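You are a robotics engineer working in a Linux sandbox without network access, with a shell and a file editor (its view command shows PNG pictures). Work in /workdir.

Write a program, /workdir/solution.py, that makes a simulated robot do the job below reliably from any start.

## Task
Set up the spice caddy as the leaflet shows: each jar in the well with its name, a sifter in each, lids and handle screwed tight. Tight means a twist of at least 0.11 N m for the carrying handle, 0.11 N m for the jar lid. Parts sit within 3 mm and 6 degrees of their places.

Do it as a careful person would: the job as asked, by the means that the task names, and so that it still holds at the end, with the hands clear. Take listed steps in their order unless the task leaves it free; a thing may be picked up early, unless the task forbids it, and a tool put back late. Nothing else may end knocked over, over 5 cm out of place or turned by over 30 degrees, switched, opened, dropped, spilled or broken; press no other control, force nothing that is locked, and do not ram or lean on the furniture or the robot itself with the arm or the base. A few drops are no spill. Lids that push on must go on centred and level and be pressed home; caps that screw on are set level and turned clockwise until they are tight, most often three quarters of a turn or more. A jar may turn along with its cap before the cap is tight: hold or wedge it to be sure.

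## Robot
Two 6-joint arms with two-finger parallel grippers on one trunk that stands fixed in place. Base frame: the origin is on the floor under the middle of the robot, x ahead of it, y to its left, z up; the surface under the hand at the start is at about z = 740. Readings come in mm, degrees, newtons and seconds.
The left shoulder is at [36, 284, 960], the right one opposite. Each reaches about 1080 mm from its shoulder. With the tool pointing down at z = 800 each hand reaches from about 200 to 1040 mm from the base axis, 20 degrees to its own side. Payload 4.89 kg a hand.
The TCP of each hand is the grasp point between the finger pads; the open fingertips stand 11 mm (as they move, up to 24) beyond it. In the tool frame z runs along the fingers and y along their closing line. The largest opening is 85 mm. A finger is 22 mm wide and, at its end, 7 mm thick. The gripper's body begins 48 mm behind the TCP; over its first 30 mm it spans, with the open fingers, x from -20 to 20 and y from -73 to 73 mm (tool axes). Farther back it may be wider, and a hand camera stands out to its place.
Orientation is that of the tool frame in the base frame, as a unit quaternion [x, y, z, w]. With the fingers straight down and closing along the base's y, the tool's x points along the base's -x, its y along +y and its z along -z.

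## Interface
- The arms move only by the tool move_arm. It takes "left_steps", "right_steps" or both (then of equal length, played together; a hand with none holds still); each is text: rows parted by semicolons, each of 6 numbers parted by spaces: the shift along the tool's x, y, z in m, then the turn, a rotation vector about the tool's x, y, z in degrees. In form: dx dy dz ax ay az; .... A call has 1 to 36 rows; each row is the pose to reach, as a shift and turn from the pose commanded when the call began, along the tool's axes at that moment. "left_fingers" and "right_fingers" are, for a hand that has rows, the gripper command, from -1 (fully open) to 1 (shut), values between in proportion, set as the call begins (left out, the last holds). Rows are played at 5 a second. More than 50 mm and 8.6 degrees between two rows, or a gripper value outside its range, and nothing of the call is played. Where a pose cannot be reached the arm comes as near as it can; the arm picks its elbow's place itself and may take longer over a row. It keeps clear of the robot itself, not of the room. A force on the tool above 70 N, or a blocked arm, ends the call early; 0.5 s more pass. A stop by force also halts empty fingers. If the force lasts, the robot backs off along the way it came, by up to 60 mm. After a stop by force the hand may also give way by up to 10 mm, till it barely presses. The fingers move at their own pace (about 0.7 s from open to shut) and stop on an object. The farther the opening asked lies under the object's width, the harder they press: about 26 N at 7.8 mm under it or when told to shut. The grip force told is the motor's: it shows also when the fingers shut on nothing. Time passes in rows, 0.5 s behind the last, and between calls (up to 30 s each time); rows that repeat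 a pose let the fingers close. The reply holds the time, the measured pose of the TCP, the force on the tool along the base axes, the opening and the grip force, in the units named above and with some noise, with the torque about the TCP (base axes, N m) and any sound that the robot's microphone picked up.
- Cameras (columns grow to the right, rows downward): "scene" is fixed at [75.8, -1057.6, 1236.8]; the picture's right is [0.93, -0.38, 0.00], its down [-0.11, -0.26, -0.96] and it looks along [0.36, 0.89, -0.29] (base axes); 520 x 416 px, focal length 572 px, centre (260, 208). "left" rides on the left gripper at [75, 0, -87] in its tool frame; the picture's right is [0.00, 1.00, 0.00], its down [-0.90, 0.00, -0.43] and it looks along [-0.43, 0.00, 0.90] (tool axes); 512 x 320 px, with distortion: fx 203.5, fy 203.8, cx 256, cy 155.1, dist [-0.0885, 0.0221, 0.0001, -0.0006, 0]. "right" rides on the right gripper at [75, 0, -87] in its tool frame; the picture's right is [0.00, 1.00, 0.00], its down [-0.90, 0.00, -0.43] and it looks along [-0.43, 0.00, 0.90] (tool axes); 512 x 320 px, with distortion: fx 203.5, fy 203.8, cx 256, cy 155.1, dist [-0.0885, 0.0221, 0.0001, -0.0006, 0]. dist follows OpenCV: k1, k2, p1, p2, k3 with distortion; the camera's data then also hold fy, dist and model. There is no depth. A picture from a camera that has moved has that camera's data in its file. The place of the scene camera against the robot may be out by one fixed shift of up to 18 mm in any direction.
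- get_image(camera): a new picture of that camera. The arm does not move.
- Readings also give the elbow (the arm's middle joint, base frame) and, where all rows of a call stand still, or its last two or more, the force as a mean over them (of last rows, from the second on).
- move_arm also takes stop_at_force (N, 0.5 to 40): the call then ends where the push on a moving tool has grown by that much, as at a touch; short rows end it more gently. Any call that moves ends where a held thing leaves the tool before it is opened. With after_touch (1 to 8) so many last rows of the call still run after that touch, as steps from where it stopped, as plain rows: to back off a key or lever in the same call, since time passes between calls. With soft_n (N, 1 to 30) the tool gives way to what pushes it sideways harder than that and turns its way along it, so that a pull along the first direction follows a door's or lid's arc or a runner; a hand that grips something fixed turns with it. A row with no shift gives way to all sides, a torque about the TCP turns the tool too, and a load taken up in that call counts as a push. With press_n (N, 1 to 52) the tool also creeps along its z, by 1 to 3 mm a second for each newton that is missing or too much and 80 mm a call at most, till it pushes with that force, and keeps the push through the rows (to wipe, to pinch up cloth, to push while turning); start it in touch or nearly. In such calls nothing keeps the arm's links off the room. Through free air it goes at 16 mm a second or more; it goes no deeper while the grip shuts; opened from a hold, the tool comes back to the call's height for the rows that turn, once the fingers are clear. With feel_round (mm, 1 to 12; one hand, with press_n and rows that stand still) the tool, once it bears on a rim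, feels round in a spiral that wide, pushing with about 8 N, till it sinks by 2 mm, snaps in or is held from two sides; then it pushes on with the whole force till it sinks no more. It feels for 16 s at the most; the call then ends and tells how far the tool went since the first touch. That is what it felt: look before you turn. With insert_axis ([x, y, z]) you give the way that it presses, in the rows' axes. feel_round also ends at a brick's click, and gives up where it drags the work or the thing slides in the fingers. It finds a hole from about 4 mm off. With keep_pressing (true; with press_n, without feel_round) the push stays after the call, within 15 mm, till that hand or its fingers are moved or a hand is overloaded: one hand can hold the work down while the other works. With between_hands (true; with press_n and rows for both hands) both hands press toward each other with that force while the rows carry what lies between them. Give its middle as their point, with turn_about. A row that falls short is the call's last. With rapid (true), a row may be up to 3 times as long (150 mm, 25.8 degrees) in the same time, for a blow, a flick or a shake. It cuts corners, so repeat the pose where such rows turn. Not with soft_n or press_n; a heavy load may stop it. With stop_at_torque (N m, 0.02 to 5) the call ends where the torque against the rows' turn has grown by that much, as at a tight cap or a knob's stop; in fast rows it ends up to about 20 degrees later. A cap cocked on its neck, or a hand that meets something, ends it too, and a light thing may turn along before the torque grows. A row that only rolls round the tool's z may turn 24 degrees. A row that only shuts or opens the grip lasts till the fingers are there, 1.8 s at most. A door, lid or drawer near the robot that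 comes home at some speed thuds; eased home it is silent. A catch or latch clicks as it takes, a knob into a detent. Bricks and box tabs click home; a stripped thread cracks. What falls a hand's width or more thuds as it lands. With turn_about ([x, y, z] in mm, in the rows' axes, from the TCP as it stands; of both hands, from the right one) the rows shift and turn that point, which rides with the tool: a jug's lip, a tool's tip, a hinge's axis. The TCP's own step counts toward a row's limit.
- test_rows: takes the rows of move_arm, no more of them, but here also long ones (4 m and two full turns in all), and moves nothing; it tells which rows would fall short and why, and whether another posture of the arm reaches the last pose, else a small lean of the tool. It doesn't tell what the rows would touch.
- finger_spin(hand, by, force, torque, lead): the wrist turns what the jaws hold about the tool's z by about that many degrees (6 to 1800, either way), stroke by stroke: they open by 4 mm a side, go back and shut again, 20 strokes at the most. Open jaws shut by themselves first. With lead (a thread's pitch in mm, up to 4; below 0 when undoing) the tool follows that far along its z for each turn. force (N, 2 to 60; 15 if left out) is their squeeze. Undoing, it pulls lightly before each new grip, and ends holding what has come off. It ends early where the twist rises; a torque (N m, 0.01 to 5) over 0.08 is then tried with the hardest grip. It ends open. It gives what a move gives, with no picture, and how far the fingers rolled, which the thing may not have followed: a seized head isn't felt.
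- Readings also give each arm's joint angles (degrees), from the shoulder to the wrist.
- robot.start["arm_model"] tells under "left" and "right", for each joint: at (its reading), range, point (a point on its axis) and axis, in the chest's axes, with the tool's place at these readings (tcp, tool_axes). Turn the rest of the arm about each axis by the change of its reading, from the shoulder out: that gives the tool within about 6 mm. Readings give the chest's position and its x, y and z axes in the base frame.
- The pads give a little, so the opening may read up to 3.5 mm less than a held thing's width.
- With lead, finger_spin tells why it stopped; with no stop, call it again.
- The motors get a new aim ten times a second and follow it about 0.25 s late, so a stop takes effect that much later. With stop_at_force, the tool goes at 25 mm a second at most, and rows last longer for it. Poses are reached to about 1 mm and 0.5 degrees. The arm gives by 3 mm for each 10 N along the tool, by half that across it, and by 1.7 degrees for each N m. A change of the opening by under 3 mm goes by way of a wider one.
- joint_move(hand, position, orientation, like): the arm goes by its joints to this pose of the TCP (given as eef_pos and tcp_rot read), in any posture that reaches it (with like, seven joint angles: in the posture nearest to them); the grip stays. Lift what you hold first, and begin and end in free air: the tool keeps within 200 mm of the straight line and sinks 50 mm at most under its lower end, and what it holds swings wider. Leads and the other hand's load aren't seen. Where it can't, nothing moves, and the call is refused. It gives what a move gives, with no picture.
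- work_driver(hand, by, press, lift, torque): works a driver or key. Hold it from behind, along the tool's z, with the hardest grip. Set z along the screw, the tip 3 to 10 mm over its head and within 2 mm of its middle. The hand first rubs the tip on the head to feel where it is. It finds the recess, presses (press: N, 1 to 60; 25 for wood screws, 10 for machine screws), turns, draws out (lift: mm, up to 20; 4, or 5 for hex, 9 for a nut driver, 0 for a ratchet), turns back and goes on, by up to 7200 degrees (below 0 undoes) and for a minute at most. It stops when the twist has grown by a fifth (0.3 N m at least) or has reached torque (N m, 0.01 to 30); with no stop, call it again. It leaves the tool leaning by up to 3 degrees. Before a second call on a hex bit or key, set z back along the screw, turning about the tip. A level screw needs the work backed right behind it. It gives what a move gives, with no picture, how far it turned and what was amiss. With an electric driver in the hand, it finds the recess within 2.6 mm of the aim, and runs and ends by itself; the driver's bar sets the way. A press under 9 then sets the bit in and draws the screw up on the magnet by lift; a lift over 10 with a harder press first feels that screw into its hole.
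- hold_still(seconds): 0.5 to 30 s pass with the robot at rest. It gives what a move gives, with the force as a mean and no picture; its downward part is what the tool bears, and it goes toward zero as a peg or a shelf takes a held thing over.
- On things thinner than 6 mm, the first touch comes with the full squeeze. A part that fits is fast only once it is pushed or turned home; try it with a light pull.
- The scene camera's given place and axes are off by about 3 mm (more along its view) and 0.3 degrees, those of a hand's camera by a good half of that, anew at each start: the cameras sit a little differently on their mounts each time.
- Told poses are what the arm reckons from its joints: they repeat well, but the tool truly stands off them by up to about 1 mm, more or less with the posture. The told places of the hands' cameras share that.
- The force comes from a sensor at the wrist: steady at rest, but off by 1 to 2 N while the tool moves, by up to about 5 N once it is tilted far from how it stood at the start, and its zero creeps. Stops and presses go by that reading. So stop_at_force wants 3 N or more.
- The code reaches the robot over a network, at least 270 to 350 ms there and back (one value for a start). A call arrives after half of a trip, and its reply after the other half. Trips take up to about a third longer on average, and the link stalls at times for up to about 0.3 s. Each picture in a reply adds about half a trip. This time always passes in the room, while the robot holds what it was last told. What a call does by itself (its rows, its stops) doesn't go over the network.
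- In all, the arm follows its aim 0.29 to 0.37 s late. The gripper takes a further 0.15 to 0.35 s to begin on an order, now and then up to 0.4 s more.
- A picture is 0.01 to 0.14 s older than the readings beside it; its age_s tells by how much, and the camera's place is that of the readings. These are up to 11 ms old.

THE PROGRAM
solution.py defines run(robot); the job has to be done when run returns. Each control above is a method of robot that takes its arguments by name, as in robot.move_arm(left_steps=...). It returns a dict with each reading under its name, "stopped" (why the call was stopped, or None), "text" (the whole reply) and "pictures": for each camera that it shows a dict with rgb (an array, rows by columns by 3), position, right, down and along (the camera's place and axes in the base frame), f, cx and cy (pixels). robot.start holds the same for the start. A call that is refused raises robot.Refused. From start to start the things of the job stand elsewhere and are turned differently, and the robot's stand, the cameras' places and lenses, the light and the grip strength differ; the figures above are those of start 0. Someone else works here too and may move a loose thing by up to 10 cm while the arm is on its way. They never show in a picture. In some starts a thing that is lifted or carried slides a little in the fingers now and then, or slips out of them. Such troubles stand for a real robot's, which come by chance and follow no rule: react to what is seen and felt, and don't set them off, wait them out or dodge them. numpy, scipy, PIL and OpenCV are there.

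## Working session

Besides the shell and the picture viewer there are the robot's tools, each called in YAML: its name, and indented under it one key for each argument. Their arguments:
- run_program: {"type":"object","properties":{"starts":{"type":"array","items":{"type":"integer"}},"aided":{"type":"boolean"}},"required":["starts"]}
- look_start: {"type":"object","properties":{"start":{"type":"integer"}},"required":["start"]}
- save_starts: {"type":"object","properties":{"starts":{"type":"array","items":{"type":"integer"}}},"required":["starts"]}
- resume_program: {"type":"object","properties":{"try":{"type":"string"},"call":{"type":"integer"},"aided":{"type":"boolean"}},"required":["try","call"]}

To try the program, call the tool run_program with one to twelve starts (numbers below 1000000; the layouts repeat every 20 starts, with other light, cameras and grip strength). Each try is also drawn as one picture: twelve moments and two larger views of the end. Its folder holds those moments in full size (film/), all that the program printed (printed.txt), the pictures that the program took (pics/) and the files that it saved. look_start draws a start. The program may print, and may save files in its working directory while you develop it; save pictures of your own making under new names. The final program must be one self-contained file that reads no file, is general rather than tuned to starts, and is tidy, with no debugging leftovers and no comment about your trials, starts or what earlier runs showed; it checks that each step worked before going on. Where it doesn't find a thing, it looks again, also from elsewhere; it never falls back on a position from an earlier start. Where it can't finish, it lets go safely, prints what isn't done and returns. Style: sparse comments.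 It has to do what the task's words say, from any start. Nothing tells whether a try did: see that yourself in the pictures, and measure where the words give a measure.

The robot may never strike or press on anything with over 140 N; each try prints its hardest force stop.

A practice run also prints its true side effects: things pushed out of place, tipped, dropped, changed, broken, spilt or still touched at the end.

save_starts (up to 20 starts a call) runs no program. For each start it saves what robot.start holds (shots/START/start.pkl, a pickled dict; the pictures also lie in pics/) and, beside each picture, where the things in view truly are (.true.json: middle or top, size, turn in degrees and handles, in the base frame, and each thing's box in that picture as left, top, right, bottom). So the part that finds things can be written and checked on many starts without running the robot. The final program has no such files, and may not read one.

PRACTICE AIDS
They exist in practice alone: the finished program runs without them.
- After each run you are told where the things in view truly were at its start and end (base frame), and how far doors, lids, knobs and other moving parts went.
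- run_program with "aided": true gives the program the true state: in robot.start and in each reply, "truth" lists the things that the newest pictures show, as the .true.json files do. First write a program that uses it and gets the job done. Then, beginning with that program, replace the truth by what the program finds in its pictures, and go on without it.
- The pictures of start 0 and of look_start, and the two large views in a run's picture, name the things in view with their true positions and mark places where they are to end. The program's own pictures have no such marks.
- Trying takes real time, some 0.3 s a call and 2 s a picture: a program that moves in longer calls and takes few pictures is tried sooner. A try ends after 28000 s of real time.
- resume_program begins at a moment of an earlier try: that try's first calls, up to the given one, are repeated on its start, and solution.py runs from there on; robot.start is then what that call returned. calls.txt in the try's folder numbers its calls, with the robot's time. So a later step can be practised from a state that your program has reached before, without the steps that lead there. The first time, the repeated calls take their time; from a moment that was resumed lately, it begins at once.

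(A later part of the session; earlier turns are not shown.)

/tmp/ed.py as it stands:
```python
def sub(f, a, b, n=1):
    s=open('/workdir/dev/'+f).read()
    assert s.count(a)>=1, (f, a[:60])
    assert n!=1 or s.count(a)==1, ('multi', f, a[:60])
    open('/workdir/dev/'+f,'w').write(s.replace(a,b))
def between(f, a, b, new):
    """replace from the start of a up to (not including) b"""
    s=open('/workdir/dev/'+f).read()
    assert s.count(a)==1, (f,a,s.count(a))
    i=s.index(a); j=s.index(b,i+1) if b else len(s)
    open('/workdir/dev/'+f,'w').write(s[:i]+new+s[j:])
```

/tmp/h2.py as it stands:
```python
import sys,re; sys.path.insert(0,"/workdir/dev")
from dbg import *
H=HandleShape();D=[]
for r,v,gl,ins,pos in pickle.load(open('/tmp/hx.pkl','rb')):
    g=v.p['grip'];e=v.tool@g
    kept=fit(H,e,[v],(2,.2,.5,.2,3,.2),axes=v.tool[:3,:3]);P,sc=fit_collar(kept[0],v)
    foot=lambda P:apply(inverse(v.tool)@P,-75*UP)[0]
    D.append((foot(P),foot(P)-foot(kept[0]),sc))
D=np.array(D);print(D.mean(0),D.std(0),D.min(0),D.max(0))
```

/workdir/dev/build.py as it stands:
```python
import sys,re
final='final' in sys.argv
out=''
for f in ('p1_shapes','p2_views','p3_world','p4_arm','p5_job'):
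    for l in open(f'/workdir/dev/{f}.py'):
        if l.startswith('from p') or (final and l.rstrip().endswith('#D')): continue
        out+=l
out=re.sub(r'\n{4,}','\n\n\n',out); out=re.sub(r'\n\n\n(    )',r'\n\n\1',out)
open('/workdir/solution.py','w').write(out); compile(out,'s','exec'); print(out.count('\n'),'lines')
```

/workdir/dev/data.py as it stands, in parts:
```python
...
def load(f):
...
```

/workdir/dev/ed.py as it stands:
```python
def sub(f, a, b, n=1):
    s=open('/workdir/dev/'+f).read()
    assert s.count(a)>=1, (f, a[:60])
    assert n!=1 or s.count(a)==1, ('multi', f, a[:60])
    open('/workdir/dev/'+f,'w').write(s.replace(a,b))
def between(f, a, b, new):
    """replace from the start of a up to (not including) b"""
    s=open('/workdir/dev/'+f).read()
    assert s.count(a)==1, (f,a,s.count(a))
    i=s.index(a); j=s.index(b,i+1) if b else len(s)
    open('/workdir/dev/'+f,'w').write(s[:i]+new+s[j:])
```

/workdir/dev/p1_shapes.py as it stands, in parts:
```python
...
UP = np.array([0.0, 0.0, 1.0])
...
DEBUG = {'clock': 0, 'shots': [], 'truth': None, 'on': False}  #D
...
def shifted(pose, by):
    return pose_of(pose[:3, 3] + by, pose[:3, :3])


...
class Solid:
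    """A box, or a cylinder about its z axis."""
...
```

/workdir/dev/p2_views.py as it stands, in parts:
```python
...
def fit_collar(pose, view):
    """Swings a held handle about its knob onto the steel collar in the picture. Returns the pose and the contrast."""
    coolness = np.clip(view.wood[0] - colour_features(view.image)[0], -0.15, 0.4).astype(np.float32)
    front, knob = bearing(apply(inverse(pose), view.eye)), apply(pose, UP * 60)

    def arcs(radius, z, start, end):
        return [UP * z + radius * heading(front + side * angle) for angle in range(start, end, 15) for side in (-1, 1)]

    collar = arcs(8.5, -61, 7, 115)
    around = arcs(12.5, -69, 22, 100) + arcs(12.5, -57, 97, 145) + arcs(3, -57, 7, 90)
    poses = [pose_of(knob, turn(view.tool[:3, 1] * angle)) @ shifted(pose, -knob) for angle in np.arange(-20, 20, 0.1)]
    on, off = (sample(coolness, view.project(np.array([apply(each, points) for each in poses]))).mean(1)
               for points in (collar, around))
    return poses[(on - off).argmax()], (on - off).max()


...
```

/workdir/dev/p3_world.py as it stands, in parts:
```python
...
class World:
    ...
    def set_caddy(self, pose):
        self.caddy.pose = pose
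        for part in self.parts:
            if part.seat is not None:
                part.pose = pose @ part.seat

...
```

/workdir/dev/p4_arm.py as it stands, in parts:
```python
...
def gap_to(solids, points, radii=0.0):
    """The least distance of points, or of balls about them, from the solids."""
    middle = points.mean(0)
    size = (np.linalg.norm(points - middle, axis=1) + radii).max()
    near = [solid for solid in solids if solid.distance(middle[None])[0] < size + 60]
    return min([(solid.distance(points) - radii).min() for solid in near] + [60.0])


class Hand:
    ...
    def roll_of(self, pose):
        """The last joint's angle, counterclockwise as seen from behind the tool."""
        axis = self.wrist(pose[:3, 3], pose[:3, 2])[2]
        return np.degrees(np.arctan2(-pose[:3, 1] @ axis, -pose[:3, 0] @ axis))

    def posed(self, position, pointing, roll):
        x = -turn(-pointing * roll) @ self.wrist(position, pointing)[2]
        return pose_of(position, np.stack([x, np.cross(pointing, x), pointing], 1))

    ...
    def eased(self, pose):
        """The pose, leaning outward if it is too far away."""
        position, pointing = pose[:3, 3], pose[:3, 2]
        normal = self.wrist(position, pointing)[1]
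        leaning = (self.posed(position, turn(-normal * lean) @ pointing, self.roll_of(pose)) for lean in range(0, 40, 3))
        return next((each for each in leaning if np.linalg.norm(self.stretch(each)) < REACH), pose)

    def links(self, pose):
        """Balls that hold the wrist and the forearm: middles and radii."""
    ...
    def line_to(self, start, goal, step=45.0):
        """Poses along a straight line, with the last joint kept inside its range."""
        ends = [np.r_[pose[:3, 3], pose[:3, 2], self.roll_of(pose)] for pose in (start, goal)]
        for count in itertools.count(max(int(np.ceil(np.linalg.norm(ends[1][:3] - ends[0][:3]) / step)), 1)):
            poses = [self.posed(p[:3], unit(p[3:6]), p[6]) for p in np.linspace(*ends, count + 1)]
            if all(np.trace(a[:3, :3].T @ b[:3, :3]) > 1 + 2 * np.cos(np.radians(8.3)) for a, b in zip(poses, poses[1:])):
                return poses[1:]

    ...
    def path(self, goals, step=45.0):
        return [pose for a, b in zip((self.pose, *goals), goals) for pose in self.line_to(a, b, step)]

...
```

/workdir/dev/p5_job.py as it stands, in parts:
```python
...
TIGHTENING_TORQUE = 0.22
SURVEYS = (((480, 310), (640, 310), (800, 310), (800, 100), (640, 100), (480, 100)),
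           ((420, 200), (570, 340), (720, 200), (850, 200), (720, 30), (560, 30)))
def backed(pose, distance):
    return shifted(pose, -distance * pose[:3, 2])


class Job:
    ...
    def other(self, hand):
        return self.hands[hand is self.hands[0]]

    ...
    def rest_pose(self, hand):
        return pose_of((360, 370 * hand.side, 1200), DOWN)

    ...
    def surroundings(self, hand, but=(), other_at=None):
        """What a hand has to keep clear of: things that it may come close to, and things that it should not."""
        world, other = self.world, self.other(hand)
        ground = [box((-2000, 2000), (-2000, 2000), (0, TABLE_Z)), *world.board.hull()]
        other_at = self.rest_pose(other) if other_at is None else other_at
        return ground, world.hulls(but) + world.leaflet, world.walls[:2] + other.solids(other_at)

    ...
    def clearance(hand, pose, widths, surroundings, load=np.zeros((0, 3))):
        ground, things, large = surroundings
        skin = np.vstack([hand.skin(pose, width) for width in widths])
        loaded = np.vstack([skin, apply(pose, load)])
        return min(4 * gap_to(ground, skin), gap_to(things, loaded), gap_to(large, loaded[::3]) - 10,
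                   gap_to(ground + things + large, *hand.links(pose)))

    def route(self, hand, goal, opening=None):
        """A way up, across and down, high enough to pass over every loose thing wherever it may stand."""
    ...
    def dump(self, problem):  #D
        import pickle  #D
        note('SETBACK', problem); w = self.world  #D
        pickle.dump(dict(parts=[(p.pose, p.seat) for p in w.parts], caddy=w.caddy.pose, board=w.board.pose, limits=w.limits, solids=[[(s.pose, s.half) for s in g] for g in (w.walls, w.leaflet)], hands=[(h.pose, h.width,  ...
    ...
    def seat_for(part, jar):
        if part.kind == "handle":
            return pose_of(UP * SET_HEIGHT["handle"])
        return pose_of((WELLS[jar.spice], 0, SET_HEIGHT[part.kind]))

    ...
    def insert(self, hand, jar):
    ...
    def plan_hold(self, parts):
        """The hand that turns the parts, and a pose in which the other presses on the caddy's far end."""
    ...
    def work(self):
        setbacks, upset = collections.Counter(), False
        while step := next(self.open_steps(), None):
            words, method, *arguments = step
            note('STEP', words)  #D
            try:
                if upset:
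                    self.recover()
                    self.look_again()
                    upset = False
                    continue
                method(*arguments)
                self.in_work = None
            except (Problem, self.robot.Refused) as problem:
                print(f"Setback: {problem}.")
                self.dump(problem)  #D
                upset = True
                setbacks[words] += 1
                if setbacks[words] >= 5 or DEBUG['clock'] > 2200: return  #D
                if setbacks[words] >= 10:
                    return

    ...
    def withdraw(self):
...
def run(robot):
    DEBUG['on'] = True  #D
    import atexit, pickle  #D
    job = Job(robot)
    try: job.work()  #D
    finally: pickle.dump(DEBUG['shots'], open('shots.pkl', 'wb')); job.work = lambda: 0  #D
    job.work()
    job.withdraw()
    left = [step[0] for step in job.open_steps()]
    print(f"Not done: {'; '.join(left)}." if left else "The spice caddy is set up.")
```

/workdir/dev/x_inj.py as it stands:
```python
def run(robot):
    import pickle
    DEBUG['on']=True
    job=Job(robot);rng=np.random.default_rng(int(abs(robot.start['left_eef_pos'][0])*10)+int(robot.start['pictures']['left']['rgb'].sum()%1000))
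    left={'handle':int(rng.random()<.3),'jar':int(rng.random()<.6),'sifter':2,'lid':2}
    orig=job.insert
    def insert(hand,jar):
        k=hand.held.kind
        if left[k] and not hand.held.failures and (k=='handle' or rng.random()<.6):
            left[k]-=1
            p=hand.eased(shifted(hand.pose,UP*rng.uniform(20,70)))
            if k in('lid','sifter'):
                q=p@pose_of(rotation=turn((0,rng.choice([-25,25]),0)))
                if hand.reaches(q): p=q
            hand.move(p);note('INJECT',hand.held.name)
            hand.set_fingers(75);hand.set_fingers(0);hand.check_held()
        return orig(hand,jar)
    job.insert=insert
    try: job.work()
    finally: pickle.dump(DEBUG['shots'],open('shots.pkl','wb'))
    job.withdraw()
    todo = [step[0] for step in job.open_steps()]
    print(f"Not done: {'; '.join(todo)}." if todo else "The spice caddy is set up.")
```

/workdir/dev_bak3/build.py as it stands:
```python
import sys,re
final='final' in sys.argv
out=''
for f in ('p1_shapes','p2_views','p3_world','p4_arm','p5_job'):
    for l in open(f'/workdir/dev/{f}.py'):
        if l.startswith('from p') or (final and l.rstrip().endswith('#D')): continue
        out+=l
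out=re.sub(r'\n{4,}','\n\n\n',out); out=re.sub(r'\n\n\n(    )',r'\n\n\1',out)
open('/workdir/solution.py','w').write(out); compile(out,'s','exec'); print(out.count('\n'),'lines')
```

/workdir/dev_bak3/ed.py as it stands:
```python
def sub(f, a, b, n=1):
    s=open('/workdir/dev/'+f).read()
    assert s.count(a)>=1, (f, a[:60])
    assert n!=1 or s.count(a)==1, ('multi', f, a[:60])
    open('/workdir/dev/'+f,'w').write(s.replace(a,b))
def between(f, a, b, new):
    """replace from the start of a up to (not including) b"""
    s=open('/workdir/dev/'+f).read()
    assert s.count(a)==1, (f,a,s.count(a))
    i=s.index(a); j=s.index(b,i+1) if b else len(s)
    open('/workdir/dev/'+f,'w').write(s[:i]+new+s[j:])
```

```bash
cd /workdir/dev; sed -i 's/collar = arcs(8.5, -61, 7, 115)/collar = arcs(8.5, -59, 7, 115)/; s/arcs(12.5, -69, 22, 100) + arcs(12.5, -57, 97, 145) + arcs(3, -57, 7, 90)/arcs(12.5, -67, 22, 100) + arcs(12.5, -55, 97, 145) + arcs(3, -55, 7, 90)/' p2_views.py; python3 /tmp/h2.py; cat > off.py <<'EOF'
import sys; sys.path.insert(0,'/workdir/dev')
from dbg import *
from p5_job import *
class R:
    start=pickle.load(open('/workdir/shots/0/start.pkl','rb'))
    def test_rows(**k): return {'text':''}
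def state(f):
    s=pickle.load(open(f,'rb'));j=Job(R);w=j.world
    w.caddy.pose,w.board.pose,w.limits=s['caddy'],s['board'],s['limits'];w.walls,w.leaflet=[[Solid(*x) for x in g] for g in s['solids']]
    for p,x in zip(w.parts,s['parts']): p.pose,p.seat=x
    for h,(pose,width,held,grip) in zip(j.hands,s['hands']):
        h.pose,h.grip,h.held=pose,grip,None if held is None else w.parts[held];h.reply=dict(h.reply,**{h.name+'_grip_width':width})
    return j
EOF
cat > /tmp/r.py <<'EOF'
import sys; sys.path.insert(0,'/workdir/dev')
from off import *
for n in map(int,sys.argv[1:]):
    j=Job(R);w=j.world=pickle.load(open(f'/tmp/w{n}.pkl','rb'))
    w.handle.seat=j.seat_for(w.handle,None)
    for a,b,c in zip(w.jars,w.sifters,w.lids):
        for x in (a,b,c): x.seat=j.seat_for(x,a)
    w.set_caddy(w.caddy.pose)
    for pair in (w.lids[:2],w.lids[2:]):
        t,pose=j.plan_hold(pair);h=j.other(t);t.pose=j.rest_pose(t);h.reply=dict(h.reply,**{h.name+'_grip_width':0})
        for d in (40,90):
            h.pose=backed(shifted(pose,UP*36),d)
            if j.route(h,j.rest_pose(h)) is None:
                print(n,h.name,d,h.pose[:3,3],h.pose[:3,2],h.roll_of(h.pose));S=j.surroundings(h)
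                for z in (0,100,200): print([round(j.clearance(h,p,[0],S)) for p in h.line_to(shifted(h.pose,UP*z),j.rest_pose(h),30)],j.clearance(h,h.pose,[0],S))
EOF
python3 /tmp/r.py 19 2 3 4 6 & python3 /tmp/r.py 7 12 13 14 15 16; wait
```

```text
[0.11 0.02 0.34] [0.85 0.36 0.06] [-1.78 -0.47  0.21] [1.92 1.18 0.44]
6 left 40 [362.15 110.70 957.44] [ 0.64 -0.00 -0.77] -145.7752889498993
[42, 28, 16, 7, 2, -1, -1, 2, 7, 14, 23, 33, 43, 50, 50, 50, 50, 50, 50, 50, 50, 50, 49, 42] 50.0
[-8, -13, -17, -18, -17, -15, -10, -4, 3, 12, 22, 32, 43, 50, 50, 50, 50, 50, 50, 50, 50, 50, 49, 42] 50.0
[-28, -29, -28, -26, -23, -18, -12, -5, 3, 13, 23, 33, 44, 50, 50, 50, 50, 50, 50, 50, 50, 50, 49, 42] 50.0
6 left 90 [330.01 110.70 995.74] [ 0.64 -0.00 -0.77] -141.83524184012603
[-1, -11, -19, -24, -26, -25, -21, -15, -7, 3, 14, 26, 39, 50, 50, 50, 50, 50, 50, 50, 50, 50, 49, 42] 12.517194468860907
[-39, -42, -43, -41, -38, -33, -27, -18, -8, 2, 14, 27, 39, 50, 50, 50, 50, 50, 50, 50, 50, 50, 49, 42] 12.517194468860907
[-50, -49, -48, -44, -40, -33, -26, -17, -7, 4, 16, 28, 40, 50, 50, 50, 50, 50, 50, 50, 50, 50, 49, 42] 12.517194468860907
```

```bash
cd /workdir/dev; cat > /tmp/e6.py <<'EOF'
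import sys; sys.path.insert(0,"/workdir/dev")
from ed import *
J='p5_job.py'
between(J,'        for height in np.arange(lowest, lowest + 300, 20):','            if clear >= wanted:','''        detours = itertools.product(([(0, 0, 0)], [(130, 0, 0)], [(60, 130 * hand.side, 0)], [(-130, 0, 0)]), range(0, 300, 70))
        for shifts, rise in [*(([], rise) for rise in range(0, 300, 20)), *detours]:
            a, b = (hand.eased(shifted(pose, UP * max(lowest + rise - pose[2, 3], 0))) for pose in (start, goal))
            via = [hand.posed((a + b)[:3, 3] / 2 + shift, -UP, (hand.roll_of(a) + hand.roll_of(b)) / 2) for shift in shifts]
            if not all(map(hand.reaches, via)):
                continue
            clear = min(self.clearance(hand, pose, widths, surroundings, load)
                        for ends in zip([a, *via], [*via, b]) for pose in hand.line_to(*ends, 30))
            options.append((clear, [a] * int(a[2, 3] > start[2, 3] + 1) + via + [b] * int(b[2, 3] > goal[2, 3] + 1) + [goal]))
''')
EOF
python3 /tmp/e6.py; time python3 /tmp/r.py 6; sed -i "s/    try: job.work()/    try: job.work();job.withdraw()/; /^    job.withdraw()/d" x_inj.py; grep -n "^def run" -A12 p5_job.py; python3 build.py
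```

```text
6 left 90 [330.01 110.70 995.74] [ 0.64 -0.00 -0.77] -141.83524184012603
[-1, -11, -19, -24, -26, -25, -21, -15, -7, 3, 14, 26, 39, 50, 50, 50, 50, 50, 50, 50, 50, 50, 49, 42] 12.517194468860907
[-39, -42, -43, -41, -38, -33, -27, -18, -8, 2, 14, 27, 39, 50, 50, 50, 50, 50, 50, 50, 50, 50, 49, 42] 12.517194468860907
[-50, -49, -48, -44, -40, -33, -26, -17, -7, 4, 16, 28, 40, 50, 50, 50, 50, 50, 50, 50, 50, 50, 49, 42] 12.517194468860907
806:def run(robot):
807-    DEBUG['on'] = True  #D
808-    import atexit, pickle  #D
809-    job = Job(robot)
810-    try: job.work()  #D
811-    finally: pickle.dump(DEBUG['shots'], open('shots.pkl', 'wb')); job.work = lambda: 0  #D
812-    job.work()
813-    job.withdraw()
814-    left = [step[0] for step in job.open_steps()]
815-    print(f"Not done: {'; '.join(left)}." if left else "The spice caddy is set up.")
1991 lines
real	0m9.140s
user	0m8.967s
sys	0m0.123s
```

```bash
cd /workdir/dev; cat >> /tmp/r.py <<'EOF'
                for p in [h.pose]+h.line_to(h.pose,j.rest_pose(h),30)[:6:2]:
                    L=h.links(p);print(L[0][-4:].round().tolist(),[round(gap_to([s],*L)) for s in S[2][:2]],round(gap_to(S[2][2:],*L)),w.limits[1])
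                print(t.links(t.pose)[0][-4:])
EOF
python3 /tmp/r.py 6 | tail -9
```

```text
[-50, -49, -48, -44, -40, -33, -26, -17, -7, 4, 16, 28, 40, 50, 50, 50, 50, 50, 50, 50, 50, 50, 49, 42] 12.517194468860907
[[174.0, 111.0, 1181.0], [114.0, 172.0, 1131.0], [210.0, 266.0, 1131.0], [-4.0, 485.0, 1375.0]] [13, 60] 60 [1082.00  578.00]
[[181.0, 122.0, 1194.0], [118.0, 181.0, 1144.0], [210.0, 278.0, 1144.0], [-23.0, 499.0, 1369.0]] [-1, 60] 60 [1082.00  578.00]
[[194.0, 143.0, 1219.0], [125.0, 197.0, 1170.0], [209.0, 302.0, 1170.0], [-62.0, 517.0, 1355.0]] [-19, 60] 60 [1082.00  578.00]
[[208.0, 165.0, 1244.0], [134.0, 213.0, 1197.0], [206.0, 325.0, 1197.0], [-100.0, 524.0, 1340.0]] [-26, 60] 60 [1082.00  578.00]
[[ 360.00 -370.00 1442.00]
 [ 264.20 -341.31 1442.00]
 [ 225.76 -469.68 1442.00]
 [-134.95 -361.66 1333.00]]
```

```bash
cd /workdir/dev; cat > /tmp/e7.py <<'EOF'
import sys; sys.path.insert(0,"/workdir/dev")
from ed import *
J='p5_job.py'
between(J,'        detours = itertools.product(','            if not all(map(hand.reaches, via))','''        for detour, rise in [*(([], rise) for rise in range(0, 300, 20)), *itertools.product(zip(DETOURS), range(0, 300, 70))]:
            a, b = (hand.eased(shifted(pose, UP * max(lowest + rise - pose[2, 3], 0))) for pose in (start, goal))
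            via = [hand.posed((a + along * (b - a))[:3, 3] + (ahead, 0, 0), -UP, hand.roll_of(b if along > 0.5 else a))
                   for along, ahead in detour]
''')
sub(J,'SURVEYS = ','''# Stops with the tool upright, where the straight way is not free: the share of that way, and a shift ahead.
DETOURS = ((0, 0), (1, 0), (0.5, 130), (0, 100), (1, 100), (0.5, -130))
SURVEYS = ''')
sub(J,"    try: job.work()  #D\n    finally: pickle.dump(DEBUG['shots'], open('shots.pkl', 'wb')); job.work = lambda: 0  #D","    try: job.work(); job.withdraw()  #D\n    finally: pickle.dump(DEBUG['shots'], open('shots.pkl', 'wb')); job.work = job.withdraw = lambda: 0  #D")
sub(J,"setbacks[words] >= 5 or","setbacks[words] >= 7 or")
EOF
python3 /tmp/e7.py; python3 /tmp/r.py 6 | tail -3; python3 build.py
```

```text
1993 lines
```

run_program:
  starts: [53,58,55,50,59,46,47,48,52,40,57,43]
  aided: true

```text
start 53: the program ran to its end; ended at 872 s after 419 calls; force stops 0; side effects: none; picture: runs/022_start53/film.png
truly, at the start (base frame, mm): spice caddy middle [486.0, 94.0, 772.0], turned 48.0 degrees; paprika jar middle [812.0, -172.0, 790.0], turned -46.0 degrees; sifter insert middle [694.0, 79.0, 759.0], turned 168.0 degrees; chives jar middle [684.0, 154.0, 802.0], turned -137.0 degrees; sifter insert middle [648.0, 347.0, 759.0], turned 132.0 degrees; garlic jar middle [670.0, 229.0, 802.0], turned -147.0 degrees; sifter insert middle [483.0, 394.0, 754.0], turned 52.0 degrees; pepper jar middle [748.0, 353.0, 802.0], turned -21.0 degrees; sifter insert middle [566.0, 426.0, 759.0], turned -156.0 degrees; carrying handle middle [599.0, -113.0, 827.0], turned -91.0 degrees; jar lid middle [487.0, -235.0, 759.0], turned 65.0 degrees; jar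 lid middle [687.0, -272.0, 758.0], turned 154.0 degrees; jar lid middle [746.0, -17.0, 764.0], turned 44.0 degrees; jar lid middle [538.0, -160.0, 764.0], turned -73.0 degrees; short walnut board middle [635.0, 107.0, 752.0], turned -89.0 degrees; spice caddy leaflet middle [903.0, 169.0, 873.0], turned -87.0 degrees
truly, at the end (base frame, mm): spice caddy middle [482.0, 95.0, 772.0], turned 49.0 degrees; paprika jar middle [397.0, -1.0, 803.0], turned -132.0 degrees; chives jar middle [446.0, 55.0, 806.0], turned -42.0 degrees; garlic jar middle [513.0, 134.0, 810.0], turned 138.0 degrees; pepper jar middle [561.0, 190.0, 814.0], turned -41.0 degrees; carrying handle middle [477.0, 95.0, 859.0], turned -148.0 degrees; jar lid middle [394.0, -1.0, 851.0], turned -55.0 degrees; jar lid middle [442.0, 55.0, 855.0], turned 167.0 degrees; jar lid middle [558.0, 190.0, 862.0], turned -143.0 degrees; jar lid middle [510.0, 134.0, 859.0], turned 59.0 degrees
The spice caddy is set up.

start 58: the program ran to its end; ended at 937 s after 458 calls; force stops 0; side effects: none; picture: runs/022_start58/film.png
truly, at the start (base frame, mm): spice caddy middle [675.0, 125.0, 775.0], turned -90.0 degrees; paprika jar middle [854.0, -71.0, 802.0], turned 133.0 degrees; sifter insert middle [757.0, 130.0, 759.0], turned 98.0 degrees; chives jar middle [821.0, 146.0, 802.0], turned -9.0 degrees; sifter insert middle [843.0, 394.0, 759.0], turned -156.0 degrees; garlic jar middle [502.0, 402.0, 762.0], turned 176.0 degrees; sifter insert middle [635.0, 510.0, 747.0], turned -150.0 degrees; pepper jar middle [786.0, 223.0, 802.0], turned 71.0 degrees; sifter insert middle [627.0, 426.0, 759.0], turned 29.0 degrees; carrying handle middle [687.0, -68.0, 827.0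], turned 96.0 degrees; jar lid middle [564.0, -40.0, 752.0], turned -174.0 degrees; jar lid middle [577.0, -178.0, 758.0], turned 40.0 degrees; jar lid middle [782.0, 39.0, 764.0], turned -167.0 degrees; jar lid middle [768.0, -205.0, 764.0], turned -136.0 degrees; short walnut board middle [735.0, 125.0, 752.0], turned -90.0 degrees
truly, at the end (base frame, mm): spice caddy middle [676.0, 125.0, 775.0], turned -90.0 degrees; paprika jar middle [818.0, -78.0, 802.0], turned 130.0 degrees; sifter insert middle [757.0, 130.0, 759.0], turned 98.0 degrees; chives jar middle [676.0, 177.0, 812.0], turned -90.0 degrees; sifter insert middle [843.0, 394.0, 759.0], turned -156.0 degrees; garlic jar middle [675.0, 74.0, 812.0], turned 0.0 degrees; sifter insert middle [635.0, 510.0, 747.0], turned -150.0 degrees; pepper jar middle [676.0, 0.0, 812.0], turned 90.0 degrees; sifter insert middle [627.0, 426.0, 759.0], turned 29.0 degrees; carrying handle middle [676.0, 125.0, 863.0], turned 79.0 degrees; jar lid middle [564.0, -40.0, 752.0], turned -174.0 degrees; jar lid middle [577.0, -178.0, 758.0], turned 40.0 degrees; jar lid middle [782.0, 39.0, 764.0], turned -167.0 degrees; jar lid middle [769.0, -205.0, 764.0], turned -136.0 degrees
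Setback: the garlic jar slipped out of the fingers.
Setback: the place of the paprika jar cannot be reached.
Setback: the place of the paprika jar cannot be reached.
Setback: the place of the paprika jar cannot be reached.
Setback: the paprika jar does not stay upright.
Setback: the place of the paprika jar cannot be reached.
Setback: the place of the paprika jar cannot be reached.
Setback: the place of the paprika jar cannot be reached.
Not done: put the paprika jar in its well; put a sifter in the garlic jar; put a sifter in the chives jar; put a sifter in the pepper jar; put a sifter in the paprika jar; set a lid on the garlic jar; set a lid on the pepper jar; tighten the lid of the garlic jar; tighten the lid of the pepper jar; set a lid on the chives jar; set a lid on the paprika jar; tighten the lid of the chives jar; tighten the lid of the paprika jar.

start 55: the program ran to its end; ended at 1047 s after 496 calls; force stops 0; side effects: none; picture: runs/022_start55/film.png
truly, at the start (base frame, mm): spice caddy middle [602.0, 46.0, 773.0], turned -117.0 degrees; paprika jar middle [855.0, -14.0, 802.0], turned -45.0 degrees; sifter insert middle [744.0, 395.0, 753.0], turned 66.0 degrees; chives jar middle [846.0, -174.0, 802.0], turned -93.0 degrees; sifter insert middle [614.0, 364.0, 759.0], turned 123.0 degrees; garlic jar middle [637.0, 264.0, 802.0], turned -163.0 degrees; sifter insert middle [569.0, 284.0, 747.0], turned -152.0 degrees; pepper jar middle [822.0, 158.0, 802.0], turned -103.0 degrees; sifter insert middle [770.0, 334.0, 759.0], turned -117.0 degrees; carrying handle middle [743.0, -243.0, 827.0], turned -104.0 degrees; jar lid middle [773.0, -3.0, 764.0], turned 119.0 degrees; jar lid middle [687.0, -369.0, 752.0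], turned -125.0 degrees; jar lid middle [659.0, -181.0, 764.0], turned 0.0 degrees; jar lid middle [920.0, -245.0, 752.0], turned -31.0 degrees; short walnut board middle [735.0, 25.0, 752.0], turned -90.0 degrees
truly, at the end (base frame, mm): spice caddy middle [596.0, 47.0, 773.0], turned -117.0 degrees; paprika jar middle [649.0, 160.0, 814.0], turned -118.0 degrees; chives jar middle [616.0, 94.0, 811.0], turned 152.0 degrees; garlic jar middle [569.0, 1.0, 807.0], turned -117.0 degrees; pepper jar middle [537.0, -65.0, 804.0], turned -118.0 degrees; carrying handle middle [588.0, 47.0, 860.0], turned -134.0 degrees; jar lid middle [644.0, 160.0, 863.0], turned -55.0 degrees; jar lid middle [611.0, 94.0, 860.0], turned 111.0 degrees; jar lid middle [532.0, -65.0, 852.0], turned -114.0 degrees; jar lid middle [564.0, 1.0, 855.0], turned -89.0 degrees
Setback: the sifter was not gripped squarely.
Setback: the sifter slipped out of the fingers.
The spice caddy is set up.

start 50: the program ran to its end; ended at 1351 s after 645 calls; force stops 0; side effects: none; picture: runs/022_start50/film.png
truly, at the start (base frame, mm): spice caddy middle [625.0, -25.0, 775.0], turned -90.0 degrees; paprika jar middle [470.0, 117.0, 762.0], turned -9.0 degrees; sifter insert middle [765.0, 89.0, 759.0], turned 26.0 degrees; chives jar middle [466.0, 48.0, 762.0], turned -49.0 degrees; sifter insert middle [765.0, 232.0, 759.0], turned -148.0 degrees; garlic jar middle [794.0, -146.0, 802.0], turned 2.0 degrees; sifter insert middle [513.0, 152.0, 747.0], turned -142.0 degrees; pepper jar middle [645.0, 257.0, 802.0], turned -34.0 degrees; sifter insert middle [535.0, 218.0, 753.0], turned -118.0 degrees; carrying handle middle [464.0, -136.0, 753.0], turned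 84.0 degrees; jar lid middle [553.0, -248.0, 764.0], turned 45.0 degrees; jar lid middle [521.0, -342.0, 752.0], turned -16.0 degrees; jar lid middle [652.0, -398.0, 760.0], turned -152.0 degrees; jar lid middle [841.0, -353.0, 759.0], turned -126.0 degrees; short walnut board middle [685.0, -25.0, 752.0], turned -90.0 degrees
truly, at the end (base frame, mm): spice caddy middle [626.0, -25.0, 775.0], turned -90.0 degrees; paprika jar middle [626.0, 101.0, 812.0], turned 88.0 degrees; chives jar middle [626.0, 27.0, 812.0], turned 89.0 degrees; garlic jar middle [625.0, -77.0, 812.0], turned 89.0 degrees; pepper jar middle [626.0, -150.0, 812.0], turned -1.0 degrees; carrying handle middle [626.0, -25.0, 863.0], turned 16.0 degrees; jar lid middle [625.0, -77.0, 861.0], turned 13.0 degrees; jar lid middle [626.0, 101.0, 861.0], turned -60.0 degrees; jar lid middle [626.0, 27.0, 861.0], turned 127.0 degrees; jar lid middle [626.0, -150.0, 861.0], turned 161.0 degrees
Setback: the chives jar slipped out of the fingers.
Setback: the sifter slipped out of the fingers.
Setback: the lid slipped out of the fingers.
The spice caddy is set up.

start 59: the program ran to its end; ended at 1122 s after 533 calls; force stops 0; side effects: none; picture: runs/022_start59/film.png
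truly, at the start (base frame, mm): spice caddy middle [545.0, -32.0, 773.0], turned 144.0 degrees; paprika jar middle [745.0, -70.0, 802.0], turned -90.0 degrees; sifter insert middle [571.0, 195.0, 759.0], turned -113.0 degrees; chives jar middle [767.0, -141.0, 802.0], turned -14.0 degrees; sifter insert middle [556.0, 297.0, 759.0], turned 71.0 degrees; garlic jar middle [779.0, 98.0, 802.0], turned 21.0 degrees; sifter insert middle [683.0, 139.0, 759.0], turned -115.0 degrees; pepper jar middle [699.0, 438.0, 762.0], turned -158.0 degrees; sifter insert middle [795.0, 189.0, 759.0], turned -161.0 degrees; carrying handle middle [761.0, -248.0, 827.0], turned -147.0 degrees; jar lid middle [556.0, -246.0, 764.0], turned 1.0 degrees; jar lid middle [534.0, -322.0, 760.0], turned 90.0 degrees; jar lid middle [598.0, -416.0, 752.0], turned 1.0 degrees; jar lid middle [806.0, 3.0, 764.0], turned -77.0 degrees; short walnut board middle [685.0, -25.0, 752.0], turned -90.0 degrees
truly, at the end (base frame, mm): spice caddy middle [541.0, -35.0, 772.0], turned 142.0 degrees; paprika jar middle [638.0, -111.0, 815.0], turned 141.0 degrees; chives jar middle [579.0, -66.0, 811.0], turned -39.0 degrees; garlic jar middle [497.0, -3.0, 806.0], turned -39.0 degrees; pepper jar middle [439.0, 41.0, 802.0], turned -128.0 degrees; carrying handle middle [535.0, -35.0, 860.0], turned -98.0 degrees; jar lid middle [494.0, -3.0, 855.0], turned -133.0 degrees; jar lid middle [635.0, -111.0, 864.0], turned 72.0 degrees; jar lid middle [576.0, -66.0, 860.0], turned 98.0 degrees; jar lid middle [436.0, 41.0, 851.0], turned -140.0 degrees
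Setback: the handle slipped out of the fingers.
Setback: the right arm was stopped (stopped in row 1 (right hand): the held thing left the tool; the commanded pose is now the measured one).
Setback: the chives jar slipped out of the fingers.
Setback: the chives jar was not gripped squarely.
The spice caddy is set up.

start 46: the program ran to its end; ended at 962 s after 446 calls; force stops 0; side effects: none; picture: runs/022_start46/film.png
truly, at the start (base frame, mm): spice caddy middle [523.0, 73.0, 771.0], turned -18.0 degrees; paprika jar middle [600.0, -280.0, 802.0], turned 104.0 degrees; sifter insert middle [566.0, 344.0, 753.0], turned -152.0 degrees; chives jar middle [814.0, -332.0, 802.0], turned 136.0 degrees; sifter insert middle [808.0, 203.0, 759.0], turned -113.0 degrees; garlic jar middle [589.0, -109.0, 802.0], turned -59.0 degrees; sifter insert middle [675.0, -102.0, 759.0], turned 163.0 degrees; pepper jar middle [772.0, 281.0, 802.0], turned -37.0 degrees; sifter insert middle [691.0, 319.0, 759.0], turned 113.0 degrees; carrying handle middle [812.0, 23.0, 827.0], turned 103.0 degrees; jar lid middle [526.0, -365.0, 758.0], turned -90.0 degrees; jar lid middle [685.0, -180.0, 764.0], turned -63.0 degrees; jar lid middle [715.0, -398.0, 760.0], turned -109.0 degrees; jar lid middle [769.0, -233.0, 764.0], turned -87.0 degrees; short walnut board middle [685.0, -25.0, 752.0], turned -90.0 degrees; red napkin middle [529.0, -769.0, 759.0], its own corners [[579.0, -834.0, 741.0], [593.0, -716.0, 742.0], [506.0, -645.0, 741.0], [470.0, -893.0, 741.0]], 32% lying open
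truly, at the end (base frame, mm): spice caddy middle [522.0, 74.0, 771.0], turned -18.0 degrees; paprika jar middle [400.0, 112.0, 802.0], turned 161.0 degrees; chives jar middle [470.0, 89.0, 805.0], turned 161.0 degrees; garlic jar middle [569.0, 58.0, 810.0], turned 71.0 degrees; pepper jar middle [639.0, 36.0, 814.0], turned -108.0 degrees; carrying handle middle [517.0, 74.0, 859.0], turned 153.0 degrees; jar lid middle [468.0, 89.0, 854.0], turned 156.0 degrees; jar lid middle [636.0, 36.0, 863.0], turned -86.0 degrees; jar lid middle [397.0, 112.0, 850.0], turned -76.0 degrees; jar lid middle [566.0, 58.0, 859.0], turned -45.0 degrees
Setback: the sifter was not gripped squarely.
The spice caddy is set up.

start 47: the program ran to its end; ended at 1346 s after 640 calls; force stops 0; side effects: none; picture: runs/022_start47/film.png
truly, at the start (base frame, mm): spice caddy middle [540.0, 51.0, 772.0], turned -146.0 degrees; paprika jar middle [922.0, -220.0, 762.0], turned -163.0 degrees; sifter insert middle [520.0, 232.0, 747.0], turned -145.0 degrees; chives jar middle [805.0, 98.0, 802.0], turned 117.0 degrees; sifter insert middle [677.0, 282.0, 759.0], turned 79.0 degrees; garlic jar middle [636.0, 500.0, 762.0], turned -90.0 degrees; sifter insert middle [533.0, 417.0, 753.0], turned -119.0 degrees; pepper jar middle [620.0, 273.0, 802.0], turned -178.0 degrees; sifter insert middle [536.0, 307.0, 754.0], turned 96.0 degrees; carrying handle middle [551.0, -110.0, 827.0], turned 111.0 degrees; jar lid middle [709.0, -301.0, 759.0], turned 80.0 degrees; jar lid middle [601.0, -175.0, 764.0], turned 158.0 degrees; jar lid middle [766.0, -226.0, 764.0], turned 144.0 degrees; jar lid middle [639.0, -251.0, 764.0], turned -174.0 degrees;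 short walnut board middle [685.0, 75.0, 752.0], turned -90.0 degrees; spice caddy leaflet middle [961.0, 27.0, 873.0], turned -90.0 degrees
truly, at the end (base frame, mm): spice caddy middle [538.0, 51.0, 772.0], turned -146.0 degrees; paprika jar middle [641.0, 122.0, 815.0], turned -57.0 degrees; chives jar middle [579.0, 80.0, 811.0], turned -57.0 degrees; garlic jar middle [493.0, 21.0, 806.0], turned 123.0 degrees; pepper jar middle [432.0, -20.0, 802.0], turned 123.0 degrees; carrying handle middle [533.0, 51.0, 860.0], turned -141.0 degrees; jar lid middle [638.0, 122.0, 864.0], turned -18.0 degrees; jar lid middle [576.0, 80.0, 860.0], turned -84.0 degrees; jar lid middle [429.0, -20.0, 851.0], turned 16.0 degrees; jar lid middle [490.0, 21.0, 855.0], turned 119.0 degrees
Setback: the sifter does not sit well in the fingers.
The spice caddy is set up.

start 48: the program ran to its end; ended at 936 s after 435 calls; force stops 0; side effects: none; picture: runs/022_start48/film.png
truly, at the start (base frame, mm): spice caddy middle [675.0, -25.0, 775.0], turned -90.0 degrees; paprika jar middle [723.0, -304.0, 802.0], turned 31.0 degrees; sifter insert middle [568.0, -39.0, 747.0], turned -72.0 degrees; chives jar middle [764.0, -231.0, 802.0], turned 32.0 degrees; sifter insert middle [789.0, 328.0, 759.0], turned -129.0 degrees; garlic jar middle [507.0, 252.0, 762.0], turned -80.0 degrees; sifter insert middle [862.0, -20.0, 759.0], turned 161.0 degrees; pepper jar middle [821.0, 211.0, 802.0], turned -40.0 degrees; sifter insert middle [575.0, 165.0, 747.0], turned 20.0 degrees; carrying handle middle [511.0, -139.0, 753.0], turned 94.0 degrees; jar lid middle [588.0, -354.0, 762.0], turned 141.0 degrees; jar lid middle [587.0, -212.0, 761.0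], turned -4.0 degrees; jar lid middle [870.0, -363.0, 764.0], turned -120.0 degrees; jar lid middle [736.0, -380.0, 764.0], turned -127.0 degrees; short walnut board middle [735.0, -25.0, 752.0], turned -90.0 degrees
truly, at the end (base frame, mm): spice caddy middle [676.0, -25.0, 775.0], turned -90.0 degrees; paprika jar middle [675.0, 101.0, 812.0], turned -1.0 degrees; chives jar middle [676.0, 27.0, 812.0], turned -91.0 degrees; garlic jar middle [676.0, -77.0, 812.0], turned -1.0 degrees; pepper jar middle [677.0, -151.0, 812.0], turned 0.0 degrees; carrying handle middle [676.0, -25.0, 863.0], turned 26.0 degrees; jar lid middle [676.0, 27.0, 861.0], turned -38.0 degrees; jar lid middle [675.0, 101.0, 861.0], turned -137.0 degrees; jar lid middle [677.0, -151.0, 861.0], turned 168.0 degrees; jar lid middle [676.0, -77.0, 861.0], turned -142.0 degrees
The spice caddy is set up.

start 52: the program ran to its end; ended at 1152 s after 546 calls; force stops 0; side effects: none; picture: runs/022_start52/film.png
truly, at the start (base frame, mm): spice caddy middle [521.0, 104.0, 771.0], turned -138.0 degrees; paprika jar middle [548.0, 294.0, 802.0], turned 152.0 degrees; sifter insert middle [679.0, 428.0, 759.0], turned 146.0 degrees; chives jar middle [927.0, -173.0, 762.0], turned 161.0 degrees; sifter insert middle [620.0, 496.0, 753.0], turned 167.0 degrees; garlic jar middle [765.0, 411.0, 802.0], turned -136.0 degrees; sifter insert middle [678.0, 272.0, 759.0], turned 7.0 degrees; pepper jar middle [788.0, 155.0, 802.0], turned 150.0 degrees; sifter insert middle [763.0, 494.0, 754.0], turned -48.0 degrees; carrying handle middle [672.0, -74.0, 827.0], turned 159.0 degrees; jar lid middle [570.0, -74.0, 764.0], turned 115.0 degrees; jar lid middle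 [666.0, -156.0, 764.0], turned 107.0 degrees; jar lid middle [746.0, -249.0, 759.0], turned -132.0 degrees; jar lid middle [518.0, -188.0, 752.0], turned 165.0 degrees; short walnut board middle [685.0, 125.0, 752.0], turned -90.0 degrees; spice caddy leaflet middle [949.0, 142.0, 873.0], turned -93.0 degrees
truly, at the end (base frame, mm): spice caddy middle [518.0, 105.0, 771.0], turned -137.0 degrees; paprika jar middle [608.0, 191.0, 813.0], turned 131.0 degrees; chives jar middle [554.0, 140.0, 810.0], turned -48.0 degrees; garlic jar middle [477.0, 70.0, 805.0], turned -138.0 degrees; pepper jar middle [424.0, 20.0, 802.0], turned 133.0 degrees; carrying handle middle [513.0, 105.0, 859.0], turned 85.0 degrees; jar lid middle [422.0, 20.0, 851.0], turned -19.0 degrees; jar lid middle [475.0, 70.0, 854.0], turned 13.0 degrees; jar lid middle [605.0, 191.0, 861.0], turned -39.0 degrees; jar lid middle [551.0, 140.0, 858.0], turned -69.0 degrees
Setback: the sifter does not sit well in the fingers.
The spice caddy is set up.

start 40: the program ran to its end; ended at 877 s after 397 calls; force stops 0; side effects: none; picture: runs/022_start40/film.png
truly, at the start (base frame, mm): spice caddy middle [575.0, 75.0, 775.0], turned -90.0 degrees; paprika jar middle [703.0, -18.0, 802.0], turned -177.0 degrees; sifter insert middle [534.0, 460.0, 747.0], turned -118.0 degrees; chives jar middle [630.0, -195.0, 802.0], turned 62.0 degrees; sifter insert middle [625.0, 463.0, 747.0], turned 75.0 degrees; garlic jar middle [740.0, 50.0, 802.0], turned 24.0 degrees; sifter insert middle [468.0, 325.0, 747.0], turned 82.0 degrees; pepper jar middle [661.0, 265.0, 802.0], turned 59.0 degrees; sifter insert middle [714.0, 398.0, 759.0], turned -11.0 degrees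; carrying handle middle [717.0, -117.0, 827.0], turned -3.0 degrees; jar lid middle [477.0, 2.0, 758.0], turned -168.0 degrees; jar lid middle [723.0, -210.0, 764.0], turned -110.0 degrees; jar lid middle [653.0, -300.0, 759.0], turned 30.0 degrees; jar lid middle [486.0, -67.0, 761.0], turned -16.0 degrees; short walnut board middle [635.0, 75.0, 752.0], turned -90.0 degrees; spice caddy leaflet middle [907.0, 126.0, 873.0], turned -88.0 degrees
truly, at the end (base frame, mm): spice caddy middle [577.0, 75.0, 775.0], turned -90.0 degrees; paprika jar middle [577.0, 201.0, 812.0], turned 179.0 degrees; chives jar middle [577.0, 128.0, 812.0], turned -1.0 degrees; garlic jar middle [577.0, 23.0, 812.0], turned 89.0 degrees; pepper jar middle [578.0, -51.0, 812.0], turned 90.0 degrees; carrying handle middle [577.0, 75.0, 863.0], turned -17.0 degrees; jar lid middle [577.0, 128.0, 861.0], turned 51.0 degrees; jar lid middle [577.0, 23.0, 861.0], turned -142.0 degrees; jar lid middle [578.0, -51.0, 861.0], turned 51.0 degrees; jar lid middle [577.0, 201.0, 861.0], turned -148.0 degrees
The spice caddy is set up.

start 57: the program ran to its end; ended at 837 s after 401 calls; force stops 0; side effects: none; picture: runs/022_start57/film.png
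truly, at the start (base frame, mm): spice caddy middle [552.0, 147.0, 775.0], turned -96.0 degrees; paprika jar middle [793.0, 155.0, 802.0], turned 127.0 degrees; sifter insert middle [650.0, 517.0, 747.0], turned 55.0 degrees; chives jar middle [669.0, 75.0, 802.0], turned -17.0 degrees; sifter insert middle [683.0, 323.0, 759.0], turned 3.0 degrees; garlic jar middle [694.0, 222.0, 802.0], turned -173.0 degrees; sifter insert middle [808.0, 286.0, 759.0], turned 130.0 degrees; pepper jar middle [778.0, 384.0, 802.0], turned 50.0 degrees; sifter insert middle [585.0, 501.0, 750.0], turned -79.0 degrees; carrying handle middle [653.0, 146.0, 827.0], turned 73.0 degrees; jar lid middle [654.0, -29.0, 764.0], turned -79.0 degrees; jar lid middle [762.0, -188.0, 764.0], turned 78.0 degrees; jar lid middle [787.0, -102.0, 764.0], turned -142.0 degrees; jar lid middle [599.0, -147.0, 764.0], turned 57.0 degrees; short walnut board middle [685.0, 125.0, 752.0], turned -90.0 degrees
truly, at the end (base frame, mm): spice caddy middle [574.0, 148.0, 775.0], turned -90.0 degrees; paprika jar middle [573.0, 274.0, 812.0], turned 179.0 degrees; chives jar middle [573.0, 200.0, 812.0], turned 179.0 degrees; garlic jar middle [574.0, 96.0, 812.0], turned -92.0 degrees; pepper jar middle [574.0, 22.0, 812.0], turned -1.0 degrees; carrying handle middle [574.0, 148.0, 863.0], turned 37.0 degrees; jar lid middle [573.0, 274.0, 861.0], turned 133.0 degrees; jar lid middle [574.0, 96.0, 861.0], turned 31.0 degrees; jar lid middle [574.0, 22.0, 861.0], turned 131.0 degrees; jar lid middle [573.0, 200.0, 861.0], turned -130.0 degrees
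The spice caddy is set up.

start 43: the program ran to its end; ended at 1100 s after 498 calls; force stops 0; side effects: none; picture: runs/022_start43/film.png
truly, at the start (base frame, mm): spice caddy middle [544.0, -36.0, 772.0], turned 175.0 degrees; paprika jar middle [771.0, 183.0, 802.0], turned -9.0 degrees; sifter insert middle [750.0, 285.0, 759.0], turned 26.0 degrees; chives jar middle [806.0, -146.0, 802.0], turned -105.0 degrees; sifter insert middle [581.0, 297.0, 759.0], turned -179.0 degrees; garlic jar middle [579.0, 117.0, 802.0], turned 75.0 degrees; sifter insert middle [511.0, 122.0, 747.0], turned 160.0 degrees; pepper jar middle [625.0, -144.0, 802.0], turned -127.0 degrees; sifter insert middle [616.0, 357.0, 747.0], turned -114.0 degrees; carrying handle middle [515.0, -164.0, 815.0], turned -64.0 degrees; jar lid middle [668.0, -410.0, 752.0], turned 27.0 degrees; jar lid middle [705.0, -177.0, 764.0], turned -166.0 degrees; jar lid middle [513.0, -255.0, 752.0], turned -35.0 degrees; jar lid middle [525.0, -335.0, 758.0], turned -105.0 degrees; short walnut board middle [685.0, -25.0, 752.0], turned -90.0 degrees
truly, at the end (base frame, mm): spice caddy middle [543.0, -35.0, 772.0], turned 174.0 degrees; paprika jar middle [666.0, -47.0, 816.0], turned -97.0 degrees; chives jar middle [592.0, -40.0, 812.0], turned 173.0 degrees; garlic jar middle [489.0, -30.0, 806.0], turned 83.0 degrees; pepper jar middle [416.0, -22.0, 802.0], turned -97.0 degrees; carrying handle middle [538.0, -35.0, 860.0], turned 15.0 degrees; jar lid middle [589.0, -40.0, 861.0], turned 166.0 degrees; jar lid middle [413.0, -22.0, 850.0], turned 130.0 degrees; jar lid middle [486.0, -30.0, 855.0], turned -107.0 degrees; jar lid middle [663.0, -47.0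, 865.0], turned -128.0 degrees
Setback: the chives jar slipped out of the fingers.
Setback: the chives jar slipped out of the fingers.
Setback: the pepper jar slipped out of the fingers.
Setback: the sifter slipped out of the fingers.
Setback: the sifter slipped out of the fingers.
The spice caddy is set up.
```

```bash
cd /workdir; ls; ls dev; wc -l dev/p*.py; ls runs/022_start58; cat dev/lg.sh; cat dev/off.py
```

```text
dev
dev_bak1
dev_bak2
dev_bak3
pics
runs
shots
solution.py
start0
base0.py
bias.py
build.py
cam0.py
cases.py
collect.py
data.py
dbg.py
ed.py
ev1.py
ev2.py
ev3.py
exp.py
exp9.py
lg.sh
off.py
p1_shapes.py
p2_views.py
p3_world.py
p4_arm.py
p5_job.py
sb.py
sheet.py
st.py
x_drop.py
x_inj.py
x_tr.py
   317 dev/p1_shapes.py
   230 dev/p2_views.py
   424 dev/p3_world.py
   209 dev/p4_arm.py
   817 dev/p5_job.py
  1997 total
calls.txt
film
film.png
log.txt
pics
printed.txt
shots.pkl
solution.py
state304.pkl
state434.pkl
state479.pkl
state525.pkl
state729.pkl
state766.pkl
state813.pkl
state917.pkl
#!/bin/bash
# lg.sh run from to [grep -v pattern]
awk -v a=$2 -v b=$3 '$1>=a && $1<=b' /workdir/runs/$1/log.txt | sed -E "s/the force on the tool changed by as much as was asked.*/FORCE/; s/the torque grew by.*/TORQUE/; s/np.float64//g; s/\['(left|right)_fingers'\]/fing/; s/ +/ /g; s/\[ /[/g; s/stopped in row //; s/\((left|right) hand\)//; s/\['stop_at_(force|torque)'\]/\1/; s/\[\]$//" | grep -Ev "${4:-zzzz}" | cut -c1-${5:-200}
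import sys; sys.path.insert(0,'/workdir/dev')
from dbg import *
from p5_job import *
class R:
    start=pickle.load(open('/workdir/shots/0/start.pkl','rb'))
    def test_rows(**k): return {'text':''}
def state(f):
    s=pickle.load(open(f,'rb'));j=Job(R);w=j.world
    w.caddy.pose,w.board.pose,w.limits=s['caddy'],s['board'],s['limits'];w.walls,w.leaflet=[[Solid(*x) for x in g] for g in s['solids']]
    for p,x in zip(w.parts,s['parts']): p.pose,p.seat=x
    for h,(pose,width,held,grip) in zip(j.hands,s['hands']):
        h.pose,h.grip,h.held=pose,grip,None if held is None else w.parts[held];h.reply=dict(h.reply,**{h.name+'_grip_width':width})
    return j
```

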